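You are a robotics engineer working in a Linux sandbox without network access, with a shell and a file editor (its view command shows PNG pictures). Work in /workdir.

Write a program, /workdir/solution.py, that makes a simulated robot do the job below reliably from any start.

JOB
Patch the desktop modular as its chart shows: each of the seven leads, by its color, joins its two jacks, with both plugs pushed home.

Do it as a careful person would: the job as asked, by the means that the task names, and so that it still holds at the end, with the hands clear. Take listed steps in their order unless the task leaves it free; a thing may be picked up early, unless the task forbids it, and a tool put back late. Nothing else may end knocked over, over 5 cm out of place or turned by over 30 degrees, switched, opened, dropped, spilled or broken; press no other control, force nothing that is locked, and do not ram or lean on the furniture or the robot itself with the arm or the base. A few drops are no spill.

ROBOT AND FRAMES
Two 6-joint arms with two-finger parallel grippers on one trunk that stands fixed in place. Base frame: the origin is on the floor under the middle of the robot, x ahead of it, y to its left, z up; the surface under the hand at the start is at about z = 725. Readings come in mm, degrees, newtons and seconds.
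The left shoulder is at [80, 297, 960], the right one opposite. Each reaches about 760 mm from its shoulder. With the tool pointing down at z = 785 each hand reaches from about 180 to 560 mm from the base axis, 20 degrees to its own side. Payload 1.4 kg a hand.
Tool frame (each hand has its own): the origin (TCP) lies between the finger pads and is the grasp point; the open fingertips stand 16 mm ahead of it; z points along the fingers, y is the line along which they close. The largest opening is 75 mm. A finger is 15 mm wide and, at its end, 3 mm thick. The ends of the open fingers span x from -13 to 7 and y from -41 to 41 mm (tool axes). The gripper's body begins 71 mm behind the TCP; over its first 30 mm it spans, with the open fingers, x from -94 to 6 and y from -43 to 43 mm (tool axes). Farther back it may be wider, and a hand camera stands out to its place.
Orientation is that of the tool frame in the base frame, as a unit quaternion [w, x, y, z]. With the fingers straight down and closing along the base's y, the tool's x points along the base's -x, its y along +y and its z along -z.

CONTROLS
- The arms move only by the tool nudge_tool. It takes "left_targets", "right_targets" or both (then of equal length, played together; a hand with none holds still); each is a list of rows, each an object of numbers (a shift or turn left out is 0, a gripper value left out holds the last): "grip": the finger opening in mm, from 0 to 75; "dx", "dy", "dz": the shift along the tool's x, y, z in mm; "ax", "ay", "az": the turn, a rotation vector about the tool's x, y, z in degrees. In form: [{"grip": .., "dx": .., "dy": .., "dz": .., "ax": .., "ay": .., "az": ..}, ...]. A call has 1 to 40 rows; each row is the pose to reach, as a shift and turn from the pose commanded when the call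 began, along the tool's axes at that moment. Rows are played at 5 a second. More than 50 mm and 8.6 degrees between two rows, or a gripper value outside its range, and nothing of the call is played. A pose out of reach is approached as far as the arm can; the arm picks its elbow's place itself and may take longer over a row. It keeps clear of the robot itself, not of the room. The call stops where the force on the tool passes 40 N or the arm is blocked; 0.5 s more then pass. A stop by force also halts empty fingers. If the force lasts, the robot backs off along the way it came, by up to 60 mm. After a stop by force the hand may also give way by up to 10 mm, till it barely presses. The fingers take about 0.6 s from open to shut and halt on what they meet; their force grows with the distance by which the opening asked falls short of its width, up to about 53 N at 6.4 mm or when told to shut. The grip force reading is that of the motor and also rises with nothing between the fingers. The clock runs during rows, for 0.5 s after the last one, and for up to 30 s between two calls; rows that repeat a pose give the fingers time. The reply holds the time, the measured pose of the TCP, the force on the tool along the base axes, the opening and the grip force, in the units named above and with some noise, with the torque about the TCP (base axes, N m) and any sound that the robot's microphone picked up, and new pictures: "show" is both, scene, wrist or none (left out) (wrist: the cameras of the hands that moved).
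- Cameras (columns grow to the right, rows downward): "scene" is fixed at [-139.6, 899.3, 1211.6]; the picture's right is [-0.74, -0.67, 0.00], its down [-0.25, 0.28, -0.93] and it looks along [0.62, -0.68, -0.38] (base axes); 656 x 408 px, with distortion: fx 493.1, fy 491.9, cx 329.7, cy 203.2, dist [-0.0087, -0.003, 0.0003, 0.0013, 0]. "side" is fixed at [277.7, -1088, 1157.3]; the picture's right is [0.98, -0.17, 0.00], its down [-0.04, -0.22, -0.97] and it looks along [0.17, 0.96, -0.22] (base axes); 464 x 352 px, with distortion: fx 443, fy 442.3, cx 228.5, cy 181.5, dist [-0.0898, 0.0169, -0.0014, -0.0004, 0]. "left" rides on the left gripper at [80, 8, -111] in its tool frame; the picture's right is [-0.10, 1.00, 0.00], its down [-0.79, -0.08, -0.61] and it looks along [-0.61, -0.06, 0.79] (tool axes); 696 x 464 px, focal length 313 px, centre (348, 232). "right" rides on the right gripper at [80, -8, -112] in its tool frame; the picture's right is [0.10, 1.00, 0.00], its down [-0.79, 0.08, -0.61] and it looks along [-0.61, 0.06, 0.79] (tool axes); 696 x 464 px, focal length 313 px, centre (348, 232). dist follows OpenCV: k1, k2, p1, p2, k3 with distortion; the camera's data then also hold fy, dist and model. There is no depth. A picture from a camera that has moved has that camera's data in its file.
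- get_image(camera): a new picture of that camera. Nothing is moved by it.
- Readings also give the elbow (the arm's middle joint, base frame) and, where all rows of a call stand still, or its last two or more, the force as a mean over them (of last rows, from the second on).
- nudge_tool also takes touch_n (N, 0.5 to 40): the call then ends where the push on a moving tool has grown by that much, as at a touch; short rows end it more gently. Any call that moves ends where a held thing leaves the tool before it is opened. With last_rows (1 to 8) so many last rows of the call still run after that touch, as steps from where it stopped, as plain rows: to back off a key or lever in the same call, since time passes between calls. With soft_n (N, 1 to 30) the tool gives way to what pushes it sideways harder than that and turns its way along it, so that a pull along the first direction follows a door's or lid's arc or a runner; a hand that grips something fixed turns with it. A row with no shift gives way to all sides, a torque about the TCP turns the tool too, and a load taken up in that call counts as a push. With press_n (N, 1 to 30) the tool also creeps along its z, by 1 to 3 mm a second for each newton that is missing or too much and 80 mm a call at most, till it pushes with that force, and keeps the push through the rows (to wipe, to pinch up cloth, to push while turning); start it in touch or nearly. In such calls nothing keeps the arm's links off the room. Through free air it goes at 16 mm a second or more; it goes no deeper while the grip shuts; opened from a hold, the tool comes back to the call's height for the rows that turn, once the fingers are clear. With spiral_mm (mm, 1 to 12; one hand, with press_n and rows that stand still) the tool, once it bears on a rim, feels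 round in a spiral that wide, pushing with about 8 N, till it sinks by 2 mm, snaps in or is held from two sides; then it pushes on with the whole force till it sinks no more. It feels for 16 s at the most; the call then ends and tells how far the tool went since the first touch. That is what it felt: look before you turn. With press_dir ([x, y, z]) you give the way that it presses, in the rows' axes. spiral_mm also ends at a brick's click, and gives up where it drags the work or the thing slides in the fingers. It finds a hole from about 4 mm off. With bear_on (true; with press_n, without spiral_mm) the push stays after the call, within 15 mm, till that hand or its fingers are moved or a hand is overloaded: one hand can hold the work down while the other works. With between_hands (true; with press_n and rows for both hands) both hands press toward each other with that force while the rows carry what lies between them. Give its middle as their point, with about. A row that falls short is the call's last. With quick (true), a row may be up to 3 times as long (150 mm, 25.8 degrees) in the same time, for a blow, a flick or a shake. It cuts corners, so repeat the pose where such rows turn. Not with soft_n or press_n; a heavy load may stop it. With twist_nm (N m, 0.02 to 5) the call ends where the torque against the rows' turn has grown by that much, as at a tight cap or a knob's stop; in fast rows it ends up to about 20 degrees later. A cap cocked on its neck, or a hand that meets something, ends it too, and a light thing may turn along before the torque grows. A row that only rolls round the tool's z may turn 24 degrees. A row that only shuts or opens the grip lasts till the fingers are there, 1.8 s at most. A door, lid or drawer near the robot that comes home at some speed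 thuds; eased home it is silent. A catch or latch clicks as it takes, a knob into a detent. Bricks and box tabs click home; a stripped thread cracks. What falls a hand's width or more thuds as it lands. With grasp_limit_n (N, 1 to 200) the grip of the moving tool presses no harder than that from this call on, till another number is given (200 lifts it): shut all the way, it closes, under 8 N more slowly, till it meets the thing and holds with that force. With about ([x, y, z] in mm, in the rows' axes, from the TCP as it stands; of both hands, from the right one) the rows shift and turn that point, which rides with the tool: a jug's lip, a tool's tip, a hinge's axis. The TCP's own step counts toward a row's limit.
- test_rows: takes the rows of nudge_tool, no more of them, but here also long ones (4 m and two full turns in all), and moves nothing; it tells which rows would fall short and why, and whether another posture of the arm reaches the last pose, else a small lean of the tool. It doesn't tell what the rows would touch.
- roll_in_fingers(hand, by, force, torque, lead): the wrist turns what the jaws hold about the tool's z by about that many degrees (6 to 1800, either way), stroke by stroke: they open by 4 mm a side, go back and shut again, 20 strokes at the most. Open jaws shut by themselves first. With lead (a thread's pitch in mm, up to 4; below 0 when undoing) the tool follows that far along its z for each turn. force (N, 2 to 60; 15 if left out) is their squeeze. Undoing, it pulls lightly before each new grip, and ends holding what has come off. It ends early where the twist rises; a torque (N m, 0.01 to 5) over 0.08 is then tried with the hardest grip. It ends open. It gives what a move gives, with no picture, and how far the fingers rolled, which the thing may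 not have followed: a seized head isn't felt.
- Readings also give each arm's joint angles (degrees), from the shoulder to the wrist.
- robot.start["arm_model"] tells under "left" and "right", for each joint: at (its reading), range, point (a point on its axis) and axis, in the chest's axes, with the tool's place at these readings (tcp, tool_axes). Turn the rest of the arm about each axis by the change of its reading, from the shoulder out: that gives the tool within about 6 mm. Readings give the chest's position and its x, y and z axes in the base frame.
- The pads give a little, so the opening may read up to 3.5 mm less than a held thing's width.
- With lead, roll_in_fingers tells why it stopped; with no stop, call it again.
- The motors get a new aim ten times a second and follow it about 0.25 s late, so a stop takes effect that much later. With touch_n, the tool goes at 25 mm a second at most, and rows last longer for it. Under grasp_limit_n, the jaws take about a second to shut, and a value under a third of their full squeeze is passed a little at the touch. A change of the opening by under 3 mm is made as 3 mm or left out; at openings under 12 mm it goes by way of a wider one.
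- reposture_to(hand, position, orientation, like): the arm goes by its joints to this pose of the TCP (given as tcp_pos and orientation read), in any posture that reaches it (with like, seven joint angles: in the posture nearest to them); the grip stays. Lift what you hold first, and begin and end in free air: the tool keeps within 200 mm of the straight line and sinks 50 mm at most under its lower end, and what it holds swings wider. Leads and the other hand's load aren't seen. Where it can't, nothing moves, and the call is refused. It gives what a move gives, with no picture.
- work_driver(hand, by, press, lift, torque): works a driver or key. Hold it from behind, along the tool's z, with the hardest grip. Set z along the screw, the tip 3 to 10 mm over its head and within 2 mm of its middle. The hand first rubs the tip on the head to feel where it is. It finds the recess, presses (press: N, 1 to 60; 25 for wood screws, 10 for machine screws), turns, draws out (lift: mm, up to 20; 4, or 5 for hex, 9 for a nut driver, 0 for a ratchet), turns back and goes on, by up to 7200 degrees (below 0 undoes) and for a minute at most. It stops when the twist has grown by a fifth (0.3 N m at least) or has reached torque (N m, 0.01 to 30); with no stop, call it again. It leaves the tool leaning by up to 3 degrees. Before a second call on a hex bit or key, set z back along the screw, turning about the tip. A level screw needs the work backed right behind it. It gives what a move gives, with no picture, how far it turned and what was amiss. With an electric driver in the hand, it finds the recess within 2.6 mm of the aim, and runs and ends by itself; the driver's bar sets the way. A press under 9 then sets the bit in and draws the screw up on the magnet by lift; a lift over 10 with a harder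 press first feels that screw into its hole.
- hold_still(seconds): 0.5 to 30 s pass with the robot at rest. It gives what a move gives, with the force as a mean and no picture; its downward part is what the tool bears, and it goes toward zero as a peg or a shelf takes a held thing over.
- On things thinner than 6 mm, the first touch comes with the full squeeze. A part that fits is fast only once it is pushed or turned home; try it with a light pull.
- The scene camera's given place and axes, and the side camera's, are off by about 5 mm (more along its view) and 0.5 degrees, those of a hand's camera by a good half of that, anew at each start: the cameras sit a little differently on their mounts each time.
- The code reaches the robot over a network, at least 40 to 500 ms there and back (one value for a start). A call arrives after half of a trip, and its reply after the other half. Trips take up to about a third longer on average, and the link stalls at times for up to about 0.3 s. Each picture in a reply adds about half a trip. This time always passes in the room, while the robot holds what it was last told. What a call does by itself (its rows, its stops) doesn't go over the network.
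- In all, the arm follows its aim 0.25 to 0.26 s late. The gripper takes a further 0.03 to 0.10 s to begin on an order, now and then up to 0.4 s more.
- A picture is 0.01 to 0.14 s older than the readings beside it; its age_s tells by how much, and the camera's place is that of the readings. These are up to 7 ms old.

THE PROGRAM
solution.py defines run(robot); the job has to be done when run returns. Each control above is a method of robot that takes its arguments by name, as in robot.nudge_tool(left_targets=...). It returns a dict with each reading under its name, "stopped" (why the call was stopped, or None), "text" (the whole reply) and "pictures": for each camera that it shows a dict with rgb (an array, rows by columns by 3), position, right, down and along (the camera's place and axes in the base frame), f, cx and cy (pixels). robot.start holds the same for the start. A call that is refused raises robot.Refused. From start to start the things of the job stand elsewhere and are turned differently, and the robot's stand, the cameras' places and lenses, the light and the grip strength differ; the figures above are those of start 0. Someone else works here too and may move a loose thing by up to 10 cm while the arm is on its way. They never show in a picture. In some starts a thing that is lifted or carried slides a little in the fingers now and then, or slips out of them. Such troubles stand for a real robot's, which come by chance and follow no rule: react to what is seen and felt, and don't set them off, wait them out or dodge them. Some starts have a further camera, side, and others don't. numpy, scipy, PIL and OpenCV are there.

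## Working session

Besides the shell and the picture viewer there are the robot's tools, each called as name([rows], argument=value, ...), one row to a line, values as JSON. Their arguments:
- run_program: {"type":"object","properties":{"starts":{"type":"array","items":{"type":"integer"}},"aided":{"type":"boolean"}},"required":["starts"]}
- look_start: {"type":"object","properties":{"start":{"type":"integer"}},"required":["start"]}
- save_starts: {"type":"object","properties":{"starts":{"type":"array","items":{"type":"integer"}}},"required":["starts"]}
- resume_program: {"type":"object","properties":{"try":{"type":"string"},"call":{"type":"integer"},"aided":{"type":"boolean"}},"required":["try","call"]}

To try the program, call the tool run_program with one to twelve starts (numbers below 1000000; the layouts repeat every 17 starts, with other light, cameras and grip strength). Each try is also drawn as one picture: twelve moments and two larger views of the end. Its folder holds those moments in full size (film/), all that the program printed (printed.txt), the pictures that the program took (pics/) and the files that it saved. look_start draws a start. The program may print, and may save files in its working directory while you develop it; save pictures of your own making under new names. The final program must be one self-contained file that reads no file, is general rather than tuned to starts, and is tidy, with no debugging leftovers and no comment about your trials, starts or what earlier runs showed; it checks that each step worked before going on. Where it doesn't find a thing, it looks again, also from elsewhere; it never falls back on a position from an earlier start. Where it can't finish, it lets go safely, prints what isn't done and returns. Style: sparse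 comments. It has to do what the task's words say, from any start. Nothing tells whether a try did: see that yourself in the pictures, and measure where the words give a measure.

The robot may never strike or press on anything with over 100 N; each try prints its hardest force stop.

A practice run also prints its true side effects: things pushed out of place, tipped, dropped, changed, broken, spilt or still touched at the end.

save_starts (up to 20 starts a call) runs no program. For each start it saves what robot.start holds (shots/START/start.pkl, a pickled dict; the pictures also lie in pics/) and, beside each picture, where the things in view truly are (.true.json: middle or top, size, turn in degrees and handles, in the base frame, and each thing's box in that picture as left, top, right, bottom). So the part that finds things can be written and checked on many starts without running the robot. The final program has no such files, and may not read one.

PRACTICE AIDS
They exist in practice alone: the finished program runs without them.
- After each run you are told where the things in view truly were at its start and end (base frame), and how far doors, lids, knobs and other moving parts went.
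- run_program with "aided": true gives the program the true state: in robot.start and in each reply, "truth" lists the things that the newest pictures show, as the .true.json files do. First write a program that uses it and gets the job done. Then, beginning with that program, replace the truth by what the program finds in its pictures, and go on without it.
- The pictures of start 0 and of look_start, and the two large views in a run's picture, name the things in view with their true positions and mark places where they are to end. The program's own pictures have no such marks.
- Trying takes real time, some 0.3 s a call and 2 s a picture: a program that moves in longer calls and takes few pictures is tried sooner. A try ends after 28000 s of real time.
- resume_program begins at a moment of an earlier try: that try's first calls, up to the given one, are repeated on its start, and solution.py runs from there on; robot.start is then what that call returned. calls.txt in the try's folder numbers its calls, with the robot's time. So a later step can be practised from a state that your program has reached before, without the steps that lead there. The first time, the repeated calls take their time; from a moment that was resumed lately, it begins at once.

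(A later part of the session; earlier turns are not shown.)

```bash
cd /workdir; ls; cp -r src src_027; wc -l src/*; cat mk.sh; cat e12.py; cat tr.sh
```

```text
cal.pkl
dbg.py
ds.py
ds51.pkl
ds52.pkl
e1.py
e10.py
e11.py
e12.py
e13.py
e14.py
e15.py
e16.py
e17.py
e2.py
e3.py
e4.py
e5.py
e6.py
e7.py
e8.py
e9.py
ed.py
explib.py
held.pkl
heldS.pkl
heldset.py
kin.py
lib.py
mk.sh
mkset.py
mock.py
montage.py
new.pkl
old.pkl
pics
runs
s1.py
set3.pkl
shots
sm.py
solution.py
src
src_013
src_015
src_021
src_022
src_023
src_024
src_026
st.py
st1.py
start0
stereo.npy
sv.py
t1.py
t10.py
t11.py
t12.py
t13.py
t14.py
t15.py
t16.py
t17.py
t18.py
t2.py
t20.py
t21.py
t22.py
t23.py
t24.py
t25.py
t26.py
t27.py
t28.py
t29.py
t3.py
t30.py
t31.py
t32.py
t33.py
t34.py
t35.py
t36.py
t37.py
t38.py
t39.py
t4.py
t40.py
t41.py
t5.py
t50.py
t51.py
t52.py
t53.py
t54.py
t55.py
t6.py
t7.py
t8.py
t9.py
tr.sh
v
vis0.py
  129 src/00_base.py
   45 src/05_kin.py
  125 src/10_panel.py
   46 src/12_colour.py
   46 src/14_chart.py
  249 src/15_plug.py
  226 src/20_arm.py
  169 src/30_job.py
  541 src/40_patch.py
    8 src/50_run.py
 1584 total
#!/bin/bash
# usage: mk.sh [experiment.py]
cd /workdir
python3 - "$@" <<'P'
import sys,glob
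parts=[open(f).read().strip('\n') for f in sorted(glob.glob('src/*.py'))]
if len(sys.argv)>1: parts+=[open('dbg.py').read(),open(sys.argv[1]).read()]
s='\n\n\n'.join(parts)+'\n'
if len(sys.argv)==1: s=''.join(l for l in s.splitlines(True) if not l.rstrip().endswith('#D'))
compile(s,'solution.py','exec')
open('solution.py','w').write(s)
P
def run(robot):
    J=Patcher(robot)
    try:
        try: J.work()
        except Trouble as t: log('GAVE UP',t)
        J.finish()
        print(len(J.seated),len(J.home),dict(J.setbacks))
    except Exception: log(traceback.format_exc()); print('crash')
#!/bin/bash
# troubles of a run, compact
for d in runs/$1*; do echo "== $d"; grep "^PATCH\|^TROUBLE\|^FORCED\|^LOST\|^ relay\|^  closed\|^  down\|force on the tool\|leant" $d/log.txt | python3 -c "
import sys,re
B=[]
for l in sys.stdin:
    l=l.strip()
    if l.startswith('PATCH'):
        m=re.match(r'PATCH (\d+) (\w+) (\d+) (\w)\w+ \[(.*?)\] (\S+)',l); B.append(['%s %s j%s %s (%s) %s:'%(*m.groups()[:4],','.join(str(round(float(x))) for x in m[5].split()),m[6])])
    elif not B: continue
    elif l.startswith('relay'): p=l.split(); B[-1].append('relay(%s t%.0f b%s e%.0f)'%(p[1][0],float(p[2]),p[3],float(p[5])))
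    elif l.startswith('closed'): B[-1].append('w'+l.split()[1])
    elif l.startswith('down'): B[-1].append('d%.0f'%-float(l.split(']')[0].split()[-1]))
    elif l.startswith('FORCED'): B[-1].append('F'+l.split()[1])
    elif l.startswith('TROUBLE'): B[-1].append('!'+l[12:60].replace('plug','').replace('has come out of its jack','out'))
    elif l.startswith('LOST'): B[-1].append(l)
    else: B[-1].append('LEANT' if 'leant' in l else 'STOP')
for b in B:
    if len(b)>3: print(' '.join(b)[:300])
"; done
```

```bash
cd /workdir; cat src/40_patch.py
```

```text
GRIP_OPEN = 26.0
GRIP_TILT = 35 * DEG
STEEPEST_GRIP = 41 * DEG
LOWEST_FINGER_POINT = np.array([5.0, 0, 16])
# The tip's depth beyond the jack's first spring, and the most that the collar of a plug at home seems to stand off.
CAUGHT_DEPTH = 12.0
HOME_WITHIN = 3.2
HANGING_GAP = 21.0
# Roll, pitch and yaw (degrees) of the sway that leads a tip into a jack's mouth.
SWAY = np.array([[4, -2, 0], [-4, 0, 2], [4, 1.5, 0], [-4, 0, -2], [0, 0, 0]])
# Force and tip-down nod (degrees), raised step by step while a plug binds in its jack.
EFFORTS = [(5, 0), (8, 2), (8, 4), (10, 4), (10, 6), (12.5, 5), (12.5, 8), (15, 6), (17.5, 8), (20, 5)]

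# How a lying plug is taken: the fingers' tilt, how far behind the collar, and their turn against the plug.
Grip = namedtuple("Grip", "tilt back twist", defaults=(22.0, 0.0))


def on_barrel(grip):
    return grip.back < -BARREL[0]


def grasp_pose(plug, grip):
    """The tool pose that takes a lying plug, with the fingertips just at the ground."""
    pitch = np.arcsin(plug.way[2])
    axes = tool_axes(plug.yaw + grip.twist, min(grip.tilt + max(pitch, pitch / 2), STEEPEST_GRIP))
    return Pose(axes, plug.at(-grip.back) - Z * 6.5 - axes @ LOWEST_FINGER_POINT)


def hand_points(opening):
    """Points all over the outer faces of the fingers and the gripper's body, in the tool's frame."""
    heights = np.arange(16, -101, -5.0)
    fronts = np.interp(heights, [-50, -38, -26, 16], [-95, -65, -47, -8])
    widths = np.minimum(opening / 2 + 3 + 0.29 * (16 - heights), 43)
    return np.array([(x, side * width, z) for z, front, width in zip(heights, fronts, widths)
                     for x in np.linspace(front, 5, 8) for side in (-1, 0, 1)])


def swayed(pose, pivot, degrees):
    return Pose(turn(degrees * DEG), pivot) @ pose.shifted(-pivot)


def holds_plug(arm):
    return 9 < arm.width < 16


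def require_plug(arm):
    if not holds_plug(arm):
        raise Trouble("the plug has slipped in the fingers")


class Patcher(Bench):
    """Moves plugs from the table into jacks."""

    def clearance(self, pose, opening, jacks=()):
        """How far the hand stays from the case and from the plugs in these jacks."""
        points = (self.panel.inv() @ pose)(hand_points(opening))
        room = np.max([-points[:, 0], np.abs(points[:, 1]) - FACE_HALF[0] - 10, points[:, 2] - FACE_HALF[1]], axis=0).min()
        for jack in jacks:
            off = points - JACKS[jack]
            off[:, 0] -= np.clip(off[:, 0], CONE[0], 0)
            room = min(room, np.linalg.norm(off, axis=1).min() - BARREL[2])
        return room

    def roll_for(self, jack):
        """The lean that keeps the fingers off the plugs in the row above."""
        sides = [JACKS[other, 1] - JACKS[jack, 1] for other in self.seated if JACKS[other, 2] > JACKS[jack, 2]]
        return sum(np.sign(side) * (42 - abs(side)) * DEG for side in sides if abs(side) < PITCH)

    def grip_for(self, jack):
        """A leaning hand needs more tilt to pass under the case's edge."""
        return Grip(min(GRIP_TILT + 0.25 * abs(self.roll_for(jack)), STEEPEST_GRIP))

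    def aimed(self, panel, jack, held, depth):
        """The tool pose that has the held plug's tip that deep in the jack."""
        side = unit(Y - held.way * held.way[1])
        axes = panel.R @ turn(X * self.roll_for(jack)) @ np.array([held.way, side, np.cross(held.way, side)])
        return Pose(axes, panel(JACKS[jack] + X * depth) - axes @ held.at(PIN[1]))

    @staticmethod
    def tip(arm, panel, jack, held):
        """The held plug's tip, measured from the jack's mouth."""
        require_plug(arm)
        return panel.inv()(arm.pose(held.at(PIN[1]))) - JACKS[jack]

    def ease_at_jack(self, arm, jack):
        """The degrees to spare in the arm's joints for plugging that jack."""
        plug = Plug([0, 0, 0], X)
        held = plug.carried(grasp_pose(plug, self.grip_for(jack)).inv())
        poses = (self.aimed(self.panel, jack, held, 25), self.aimed(self.panel, jack, held, -25).shifted(Z * 80),
                 self.flat_grasp(self.panel, jack, -5, 0))
        return min(map(arm.slack, poses)) / DEG

    def ease_at_plug(self, arm, plug, grip):
        """The degrees to spare in the arm's joints, or the mm round the hand, for taking that plug."""
        grasp = grasp_pose(plug, grip)
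        return min(arm.slack(grasp) / DEG, arm.slack(grasp.shifted(Z * 60)) / DEG,
                   *(self.clearance(grasp.shifted(Z * height), GRIP_OPEN, self.seated) for height in (0, 25, 50)))

    def hover(self, arm, colour, plug, grip):
        """Bring the open fingers over the plug, following it if it has moved; returns it and the place it is seen from."""
        for _ in range(4):
            self.use(arm).travel(grasp_pose(plug, grip).shifted(Z * 50), 850, rest=3, grip=GRIP_OPEN)
            view = arm.look()
            # A grip behind the barrel may do with the look from above.
            seen = min(self.plugs_in(view, colour, [plug]), key=plug.distance, default=None if on_barrel(grip) else plug)
            if seen is None:
                break
            log(' hover', view.n, colour, self.panel.inv()(seen.point), 'yaw', round(seen.yaw / DEG, 1), 'pitch', round(seen.way[2] / DEG, 1), 'moved', seen.point - plug.point, 'ease', self.ease_at_plug(arm, seen, grip), True, True)  #D
            self.loose[colour] = distinct([seen] + self.loose[colour], 22)
            if self.ease_at_plug(arm, seen, grip) < -4:
                break
            if seen.distance(plug) < 20 and abs(wrap(seen.yaw - plug.yaw)) < 15 * DEG:
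                return seen, view.pose.t
            plug = seen
        raise Trouble(f"the {colour} plug is not where it was seen")

    @staticmethod
    def touch_down(arm, grasp):
        """Lower the open fingers until they meet the ground; returns how far above the grasp that is."""
        arm.move(grasp.shifted(Z * 18), step=12)
        arm.creep(grasp.shifted(Z * 13))
        arm.settle(grasp.shifted(Z * 8), tolerance=1.5, tries=3)
        for height in (5, 2, -1, -3.5):
            arm.creep(grasp.shifted(Z * height))
            log('  step', height, arm.pose.error_to(grasp)[:3], arm.force)  #D
            above = arm.pose.t[2] - grasp.t[2]
            if above < -2 or above > height + 7:
                break
        log('  down', arm.pose.error_to(grasp)[:3], arm.force)  #D
        return max(above, -2)

    def pick(self, arm, colour, plug, grip):
        """Grasp and lift the plug; returns its place in the tool's frame.

        Where the fingers stop high, the plug lies higher than it seemed or they stand on something beside it."""
        for aside in (0, 5, -5):
            plug, eye = self.hover(arm, colour, plug, grip)
            grasp = grasp_pose(plug, grip)
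            rise = self.touch_down(arm, grasp.shifted(aside * grasp.R[:, 1]))
            if not aside and 2.5 < rise < 9:
                plug = plug.raised(eye, rise)
                rise = self.touch_down(arm, grasp_pose(plug, grip))
            arm.relax()
            if rise < 3:
                arm.set_grip(0)
                self.grasps += 1
                log('  closed', arm.width, arm.pose.error_to(grasp_pose(plug, grip))[:3], arm.force)  #D
                if holds_plug(arm) or not on_barrel(grip) and 2 < arm.width < 16:
                    break
                arm.set_grip(GRIP_OPEN)
        else:
            raise Trouble(f"the fingers did not get hold of the {colour} plug")
        plug = plug.raised(eye, 0.7 * rise)
        self.picked_at = grasp_pose(plug, grip)
        self.carrying, held = True, plug.carried(arm.pose.inv())
        arm.move(arm.pose.shifted(Z * 30), step=10, rest=0)
        return Plug(held.point * [1, 0, 1], held.way * [1, 0, 1])

    def local_panel(self, view):
        """The panel's pose as the arm's readings have it near the view's place."""
        camera = self.sight_panel(view)
        log('  local', bool(camera), camera and (view.pose @ camera.inv())(camera.t * [0, 1, 0]) - self.panel(camera.t * [0, 1, 0]))  #D
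        return view.pose @ camera.inv() if camera else self.panel

    def check(self, arm, colour, grasped, trust):
        """The panel's pose and the plug's place in the fingers, seen afresh."""
        require_plug(arm)
        view = arm.look()
        held = fit_held(view.from_pose(arm.mount), colour, grasped, trust)
        log('  held', view.n, arm.width, 'pred', grasped.at(-20), grasped.at(30), 'seen', held.at(-20), held.at(30))  #D
        return self.local_panel(view), held

    def approach(self, arm, panel, jack, held, depths):
        """Creep toward the jack, pausing where the tip strays from its axis."""
        for depth in depths:
            for _ in range(3):
                arm.creep(self.aimed(panel, jack, held, depth))
                log('   creep', depth, self.tip(arm, panel, jack, held), arm.force)  #D
                if depth >= 0 or np.linalg.norm(self.tip(arm, panel, jack, held)[1:]) < 1.5 - 0.3 * depth:
                    break

    def deepest(self, jack, held):
        """How deep to push the held plug with this grasp: past the jack's first spring, as far as the hand has room."""
        for depth, room in ((17.5, 2), (16, 1), (14, -2)):
            if self.clearance(self.aimed(self.panel, jack, held, depth), 13) > room:
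                return depth
        raise Trouble("the plug has turned in the fingers")

    def insert(self, arm, colour, grasped, jack):
        """Carry the held plug to the jack and push it in far enough to stay there."""
        require_plug(arm)
        panel, start = self.panel, arm.pose
        above = self.aimed(panel, jack, grasped, -35)
        above = above.shifted(Z * (860 - above.t[2]))
        onward = start.moved(start.error_to(above) * 0.2)
        arm.move(onward.shifted(Z * (860 - onward.t[2])), above, self.aimed(panel, jack, grasped, -26), step=20, rest=2)
        panel, held = self.check(arm, colour, grasped, 3)
        for trust, *miss in ((3, 0, 0), (1, 0, 0), (3, 0, 1.5), (1, 0, -1.5), (3, 2, 0), (1, -2, 0)):
            self.deepest(jack, held)
            self.approach(arm, panel, jack, held, (-22, -18, -14, -10.5, -7.5))
            before = self.tip(arm, panel, jack, held)  #D
            panel, held = self.check(arm, colour, grasped, trust)
            log('  NEAR', before, self.tip(arm, panel, jack, held))  #D
            if self.enter(arm, panel.shifted(panel.R @ np.r_[0, miss] + 0.4 * Z), jack, held):
                for _ in range(3):
                    self.push_in(arm, panel, jack, held, 15, self.deepest(jack, held))
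                    before = self.tip(arm, panel, jack, held)  #D
                    panel, held = self.check(arm, colour, grasped, trust)
                    log('  CAUGHT', before, self.tip(arm, panel, jack, held), (panel.R.T @ arm.pose.R @ held.way)[1:] / DEG)  #D
                    depth, *off = self.tip(arm, panel, jack, held)
                    if np.linalg.norm(off) > 3.5 or depth < 3:
                        break
                    if depth > CAUGHT_DEPTH:
                        return
            arm.relax()
            arm.move(self.aimed(panel, jack, held, -26), step=6)
        raise Trouble(f"the {colour} plug did not go into its jack")

    def enter(self, arm, panel, jack, held):
        """Set the tip gently on the jack and sway it into the mouth; tells whether it went in."""
        ahead, mouth = panel.R[:, 0], panel(JACKS[jack])
        self.approach(arm, panel, jack, held, (-5, -2.5, 0))
        log('  TOUCH', self.tip(arm, panel, jack, held))  #D
        arm.push([arm.pose], ahead, arm.pose(held.at(PIN[1])), 3 * ahead)
        for force in (3, 4, 5, None):
            depth, *off = self.tip(arm, panel, jack, held)
            log('   press', force, self.tip(arm, panel, jack, held), arm.force)  #D
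            if depth > 4.5 or np.linalg.norm(off) > 5 or not force:
                break
            goal = self.aimed(panel, jack, held, max(depth, 0) + 0.5)
            if not arm.push([swayed(goal, mouth, panel.R @ sway) for sway in SWAY], ahead, mouth, force * ahead):
                return False
        log('  ENTER', depth > 3.5 and np.linalg.norm(off) < 5, self.tip(arm, panel, jack, held))  #D
        return depth > 3.5 and np.linalg.norm(off) < 5

    def push_in(self, arm, panel, jack, held, most, enough=np.inf):
        """Push the held plug on, working it where it binds, until it is deep enough or snaps home."""
        ahead, mouth, snaps, effort, stuck = panel.R[:, 0], panel(JACKS[jack]), arm.snaps, 0, False
        for _ in range(30):
            depth, (force, nod) = self.tip(arm, panel, jack, held)[0], EFFORTS[effort]
            goal = self.aimed(panel, jack, held, depth + 3 - 0.15 * force)
            while nod > 0 and self.clearance(self.panel @ panel.inv() @ swayed(goal, mouth, panel.R @ Y * nod), 13) < 1:
                nod -= 1
            sways = [(4, nod, 0), (-4, nod, 1.5), (4, nod / 2, -1.5), (-4, -1.5, 0)] * int(stuck) + [(0, 0, 0)]
            went = arm.push([swayed(goal, mouth, panel.R @ sway) for sway in sways], ahead, mouth, force * (ahead - 0.05 * Z))
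            log('   home', force, nod, stuck, self.tip(arm, panel, jack, held), arm.force, panel.R.T @ goal.error_to(arm.pose)[3:] / DEG)  #D
            reached = self.tip(arm, panel, jack, held)[0]
            stuck = reached < depth + 1.2
            effort += stuck
            if not went or arm.snaps > snaps or reached - 0.2 * force > enough or effort == len(EFFORTS) or EFFORTS[effort][0] > most:
                break
        arm.relax()
        log('  HOME', arm.snaps > snaps, jack, force, self.tip(arm, panel, jack, held), arm.force)  #D
        if arm.snaps > snaps:
            self.snapped.add(jack)

    def let_go(self, arm, opening=GRIP_OPEN):
        self.carrying = False
        arm.set_grip(opening)

    def release(self, arm, jack):
        self.let_go(arm, GRIP_OPEN - 4)
        pose, ahead = arm.pose, self.panel.R[:, 0]
        up = self.panel.R @ turn(X * self.roll_for(jack))[:, 2]
        arm.move(pose.shifted(20 * up - 14 * ahead), pose.shifted(70 * up - 35 * ahead), step=12, rest=0)

    def flat_grasp(self, panel, jack, gap, flatter):
        """A grasp of a plug that stands in its jack, with the fingers lying flat enough for a firm push."""
        roll, tilt = self.roll_for(jack), (58 if JACKS[jack, 2] > 0 else 50) + flatter
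        return panel @ Pose(tool_axes(0, tilt * DEG, roll), JACKS[jack] + turn(X * roll) @ [-gap - 26, 0, 6])

    def regrasp(self, arm, grasp, jack):
        up, ahead = self.panel.R @ turn(X * self.roll_for(jack))[:, 2], self.panel.R[:, 0]
        arm.move(grasp.shifted(70 * up - 30 * ahead), grasp.shifted(16 * up - 4 * ahead), step=14, grip=GRIP_OPEN)
        arm.settle(grasp)
        arm.set_grip(0)
        self.grasps += 1
        log('  regrasp', arm.width, arm.pose.error_to(grasp)[:3], arm.force)  #D

    def push_home(self, arm, panel, jack, gap, attempt):
        """Grasp the plug anew and push it home; tells whether the fingers found it."""
        self.regrasp(arm, self.flat_grasp(panel, jack, gap, 2 * attempt), jack)
        found = holds_plug(arm)
        if found:
            self.push_in(arm, panel, jack, Plug(JACKS[jack] - X * gap, X).carried(arm.pose.inv() @ panel), 20)
        self.release(arm, jack)
        return found

    def take_out(self, arm, panel, jack, plug):
        """Grasp a plug that hangs by its tip, to have it laid on the table."""
        colour, grip = self.seated[jack], Grip(STEEPEST_GRIP)
        place = self.free_place(colour, plug.carried(panel), arm, grip, arm)
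        self.picked_at, self.loose[colour] = grasp_pose(place, grip), [place] + self.loose[colour]
        grasp = self.flat_grasp(panel, jack, -26, -9).shifted(panel.R @ (plug.at(-22) - JACKS[jack]))
        self.use(arm).travel(grasp.shifted(Z * 80 - 30 * panel.R[:, 0]), 860)
        self.regrasp(arm, grasp, jack)
        self.carrying = True

    def plug_at(self, view, jack):
        """That jack's plug, or None if it is not made out. All is in the panel's frame."""
        mouth, colour = JACKS[jack], self.seated[jack]

        def merit(fit):
            return sum(fit[1][part] for part in ("barrel", "front", "rear", "cone"))

        def straight(gap):
            return fit_plug(view, Plug(mouth - X * gap, X), colour,
                            lambda plug: np.r_[(plug.point[0] + gap) / 10, (plug.at(10) - mouth)[1:] / 0.7, plug.way[1:] / 0.03])

        def askew(aside, droop):
            way = unit(np.array([1, aside, droop]))
            return fit_plug(view, Plug(mouth - 25 * way, way), colour, hanging(mouth))

        plug, found = max(map(straight, (0, 6, 12, 18, 24)), key=merit)
        log(' GAP', view.n, colour, jack, plug.point - mouth, Q(found), self.is_empty(view, jack))  #D
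        clear = found["barrel"] > 0.5 and found["front"] + found["rear"] + found["cone"] > 1.6
        if not (clear and -plug.point[0] < HANGING_GAP or jack in self.snapped):
            hung, found = max((askew(*slopes) for slopes in product((-0.25, 0, 0.25), (0.1, 0.3))), key=merit)
            log(' HANG', view.n, colour, jack, hung.point - mouth, hung.way, Q(found))  #D
            if convincing(found) and -hung.point[0] > HANGING_GAP:
                return hung
        return Plug(mouth + X * plug.point[0], X) if clear else None

    @staticmethod
    def is_empty(view, jack):
        return any(np.linalg.norm(dark_spots(view)[:, :2] - view.project(JACKS[jack]), axis=1) < 2.5)

    def inspect(self, arm, jack):
        """That jack's plug in the panel's frame, or None if no view shows it, and the panel's pose there."""
        panel, empty = self.panel, 0
        for back, aside, height, yaw, tilt in ((65, 0, 870, 0, 22), (75, 45, 875, -15, 30), (75, -45, 875, 15, 30), (80, 0, 870, 0, 32)):
            goal = self.facing(back, JACKS[jack, 1] + aside, height, yaw, tilt)
            if arm.slack(goal) < 0:
                continue
            self.use(arm).travel(goal, 860, rest=3, grip=60)
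            view = arm.look()
            panel = self.local_panel(view)
            view = view.from_pose(panel.inv() @ view.pose)
            plug = self.plug_at(view, jack)
            if plug:
                return plug, panel
            empty += self.is_empty(view, jack)
        if empty:
            self.come_out(jack)
        return None, panel

    def come_out(self, jack):
        self.snapped.discard(jack)
        raise Trouble(f"the {self.seated.pop(jack)} plug has come out of its jack")

    def secure(self, arm, jack):
        """Push that jack's plug home, until it has been heard and is seen to be."""
        for attempt in range(5):
            plug, panel = self.inspect(arm, jack)
            gap = -plug.point[0] if plug else 12
            if plug and gap > HOME_WITHIN:
                self.snapped.discard(jack)
            if jack in self.snapped or gap < HOME_WITHIN / 2 and attempt > 1:
                self.home.add(jack)
                return
            if gap > HANGING_GAP:
                self.take_out(arm, panel, jack, plug)
                self.come_out(jack)
            if attempt < 4 and not self.push_home(arm, panel, jack, gap, attempt) and not plug:
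                self.come_out(jack)
        raise Trouble(f"a {self.seated[jack]} plug does not go home")

    def lay_down(self, arm, pose):
        """Lower the fingers from above that pose until they meet the ground, and let go."""
        arm.travel(pose.shifted(Z * 40), 840)
        for height in range(36, -5, -4):
            arm.creep(pose.shifted(Z * height))
            log('   lay', height, arm.pose.error_to(pose)[:3], arm.force)  #D
            if arm.pose.t[2] > pose.t[2] + height + 4.5:
                break
        arm.relax()
        self.let_go(arm)
        arm.move(arm.pose.shifted(Z * 60), step=15)

    def free_place(self, colour, plug, giver, grip, taker):
        """A clear spot near the plug, within its cord's reach, that suits both arms; as the plug would lie there."""
        anchors = [self.panel(JACKS[jack]) for jack in self.seated if self.seated[jack] == colour]
        middle = np.clip(plug.point[1], -60, 60) if giver is not taker else plug.point[1]
        views = [self.look_down(np.array([self.panel.t[0] - back, middle, 0])) for back in (110, 190)]
        footprint = np.array([(x, y, 0) for x in np.arange(-60, 41, 2.5) for y in np.arange(-30, 31, 2.5)])
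        options = []
        for back, aside, view in product(range(70, 230, 10), range(-200, 201, 20), filter(None, views)):
            place = Plug([self.panel.t[0] - back, middle + aside, self.table + 7], X)
            pixels = view.project(place.point + footprint)
            if view.sees(pixels).all() and self.panel.inv()(place.point)[0] < -80:
                colours = sample(view.smooth, pixels)
                shades = colours / (colours.sum(1, keepdims=True) + 30)
                clutter = np.percentile(np.linalg.norm(shades - np.median(shades, axis=0), axis=1), 98)
                strain = sum(max(np.linalg.norm(place.point - anchor) - 230, 0) for anchor in anchors)
                options.append((clutter * 20 + place.distance(plug) / 300 + strain / 20, place))
        for cost, place in sorted(options, key=lambda option: option[0]):
            turned = [Plug(place.point, heading(yaw * DEG)) for yaw in (-40, 0, 40)]
            if self.ease_at_plug(giver, place, grip) > 0 and all(self.ease_at_plug(taker, other, Grip(GRIP_TILT)) > 5 for other in turned):
                log(' place', place.point, self.panel.inv()(place.point), cost)  #D
                return place
        raise Trouble("there is no free spot that both arms reach")

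    def relay(self, colour, plug, taker):
        """Lay the plug where the taker can grasp it well. It is taken by its barrel, else by its rear or its cord."""
        def merit(way):
            arm, grip = way
            awkward = abs(grip.tilt - GRIP_TILT) / (10 * DEG) + grip.back / 3 + abs(grip.twist) / (8 * DEG)
            return min(self.ease_at_plug(arm, plug, grip), 10) - awkward + 0.5 * (arm is taker)

        angles = list(product((10, 22, 35, 41), (-15, 0, 15)))
        ways = [max(product(self.arms, [Grip(tilt * DEG, back, twist * DEG) for tilt, twist in angles]), key=merit)
                for back in (22, 33, 60)]
        for arm, grip in sorted(ways, key=merit, reverse=True):
            log(' relay', arm.side, grip.tilt / DEG, grip.back, grip.twist / DEG, self.ease_at_plug(arm, plug, grip))  #D
            if self.ease_at_plug(arm, plug, grip) < -4:
                continue
            place = self.free_place(colour, plug, arm, grip, taker)
            try:
                self.pick(arm, colour, plug, grip)
            except Trouble:
                self.recover()
                continue
            self.lay_down(arm, grasp_pose(place, grip._replace(twist=0)))
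            self.loose[colour] = [place] + [other for other in self.loose[colour] if other.distance(plug) > 22]
            return
        raise Trouble(f"the {colour} plug cannot be taken up")

    def patch(self, colour, jacks):
        """Put one loose plug of that colour into one of these jacks, or bring it nearer to that."""
        plugs = self.find_plugs(colour)
        plugs.sort(key=lambda plug: abs(self.panel.inv()(plug.point)[1] - JACKS[jacks, 1].mean()))
        plug = plugs[self.setbacks[colour] // 4 % len(plugs)]
        spans = {jack: max(np.linalg.norm(self.panel(JACKS[jack])[:2] - other.point[:2]) for other in plugs) for jack in jacks}
        jack = max(jacks, key=lambda jack: spans[jack] if spans[jack] < 290 else -spans[jack])
        ways = {(arm, grip): min(self.ease_at_jack(arm, jack), self.ease_at_plug(arm, plug, grip) - 2 * index, 20)
                for arm in self.arms for index, grip in enumerate((self.grip_for(jack), Grip(STEEPEST_GRIP)))}
        arm, grip = way = max(ways, key=lambda way: ways[way] + 5 * (way[0] is self.active and ways[way] > 0))
        log('PATCH', round(max(a.reply.get('clock', 0) for a in self.arms)), colour, jack, arm.side, self.panel.inv()(plug.point), round(plug.yaw / DEG), [round(r) for r in ways.values()], 'roll', round(self.roll_for(jack) / DEG))  #D
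        if ways[way] <= 0 or self.setbacks[colour] % 4 == 2:
            self.relay(colour, plug, self.arm_for(jack))
            self.setbacks[colour] += self.setbacks[colour] % 4 == 2
            return
        held = self.pick(arm, colour, plug, grip)
        try:
            self.insert(arm, colour, held, jack)
        except Trouble:
            log('LOST', arm.width)  #D
            # A plug that has left the fingers may have stayed in the jack.
            if arm.width > 1:
                raise
        self.loose[colour] = [other for other in plugs if other is not plug] or [plug]
        self.seated[jack] = colour
        self.release(arm, jack)
        self.secure(arm, jack)

    def arm_for(self, jack):
        return max(self.arms, key=lambda arm: min(self.ease_at_jack(arm, jack), 15) + 3 * (arm is self.active))

    def recover(self):
        """Lay a held plug back where it was taken, and raise the open hand."""
        arm = self.active
        try:
            arm.relax()
            if self.carrying and arm.width > 1:
                arm.move(arm.pose.shifted(-30 * self.panel.R[:, 0]), step=10)
                self.lay_down(arm, self.picked_at)
        except Trouble as trouble:
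            print(trouble)
        self.let_go(arm)
        with suppress(Trouble):
            arm.move(arm.pose.shifted(Z * max(10, 860 - arm.pose.t[2]) - 20 * self.panel.R[:, 0]), step=15, rest=0)

    def next_lead(self):
        """The colour to do next and its jacks that are not done, or None.

        A plug in the upper row is in the way of the jack below it, so that one comes first."""
        jacks = {}
        for jack, colour in self.chart.items():
            if jack not in self.home and self.setbacks[colour] < 12:
                jacks.setdefault(colour, []).append(jack)

        def empty(jack):
            return jack in self.chart and jack not in self.seated

        def urgency(colour):
            hinders = any(empty(jack) and jack + 9 in others for jack in jacks[colour] for other, others in jacks.items() if other != colour)
            frees = any(empty(jack - 9) for jack in jacks[colour])
            places = [abs(self.panel.inv()(plug.point)[1]) for plug in self.loose[colour]]
            return hinders, self.setbacks[colour] // 4, colour not in self.seated.values(), not frees, min(places, default=500)

        return min(jacks.items(), key=lambda item: urgency(item[0]), default=None)

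    def review(self):
        """Look over all plugs once more; those that do not seem home are no longer counted as such."""
        gaps = {jack: [] for jack in self.home}
        for across in (-140, -50, 50, 140):
            goal = self.facing(75, across, 880, 0, 26)
            arm = self.use(max(self.arms, key=lambda arm: min(arm.slack(goal), 5 * DEG) + DEG * (arm is self.active)))
            arm.travel(goal, rest=3, grip=75)
            view = arm.look()
            view = view.from_pose(self.local_panel(view).inv() @ view.pose)
            for jack in gaps:
                plug = abs(JACKS[jack, 1] - across) < 100 and self.plug_at(view, jack)
                gaps[jack] += [-plug.point[0]] if plug else []
        log('REVIEW', {jack: np.round(seen, 1).tolist() for jack, seen in gaps.items()})  #D
        self.home = {jack for jack, seen in gaps.items() if seen and np.median(seen) < HOME_WITHIN}

    def work(self):
        self.chart = self.prepare()
        reviewed = None
        for _ in range(150):
            colour, jacks = self.next_lead() or (None, [])
            seated = [jack for jack in jacks if jack in self.seated]
            try:
                if seated:
                    self.secure(self.arm_for(seated[0]), seated[0])
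                elif jacks:
                    self.patch(colour, jacks)
                elif reviewed != self.grasps:
                    reviewed = self.grasps
                    self.review()
                else:
                    return
            except (Trouble, self.robot.Refused) as trouble:
                log('TROUBLE', trouble)  #D
                self.setbacks[colour] += 1
                self.recover()

    def finish(self):
        """Let go, put the hand aside and tell what is not done."""
        try:
            if self.carrying:
                self.recover()
            self.park(self.active)
        except (Trouble, self.robot.Refused) as trouble:
            print(trouble)
        if not self.chart:
            print("not done: no lead is patched")
        for jack, colour in self.chart.items():
            if jack not in self.home:
                print(f"not done: no {colour} plug is home in jack {jack % 9 + 1} of the {'upper' if jack < 9 else 'lower'} row")
```

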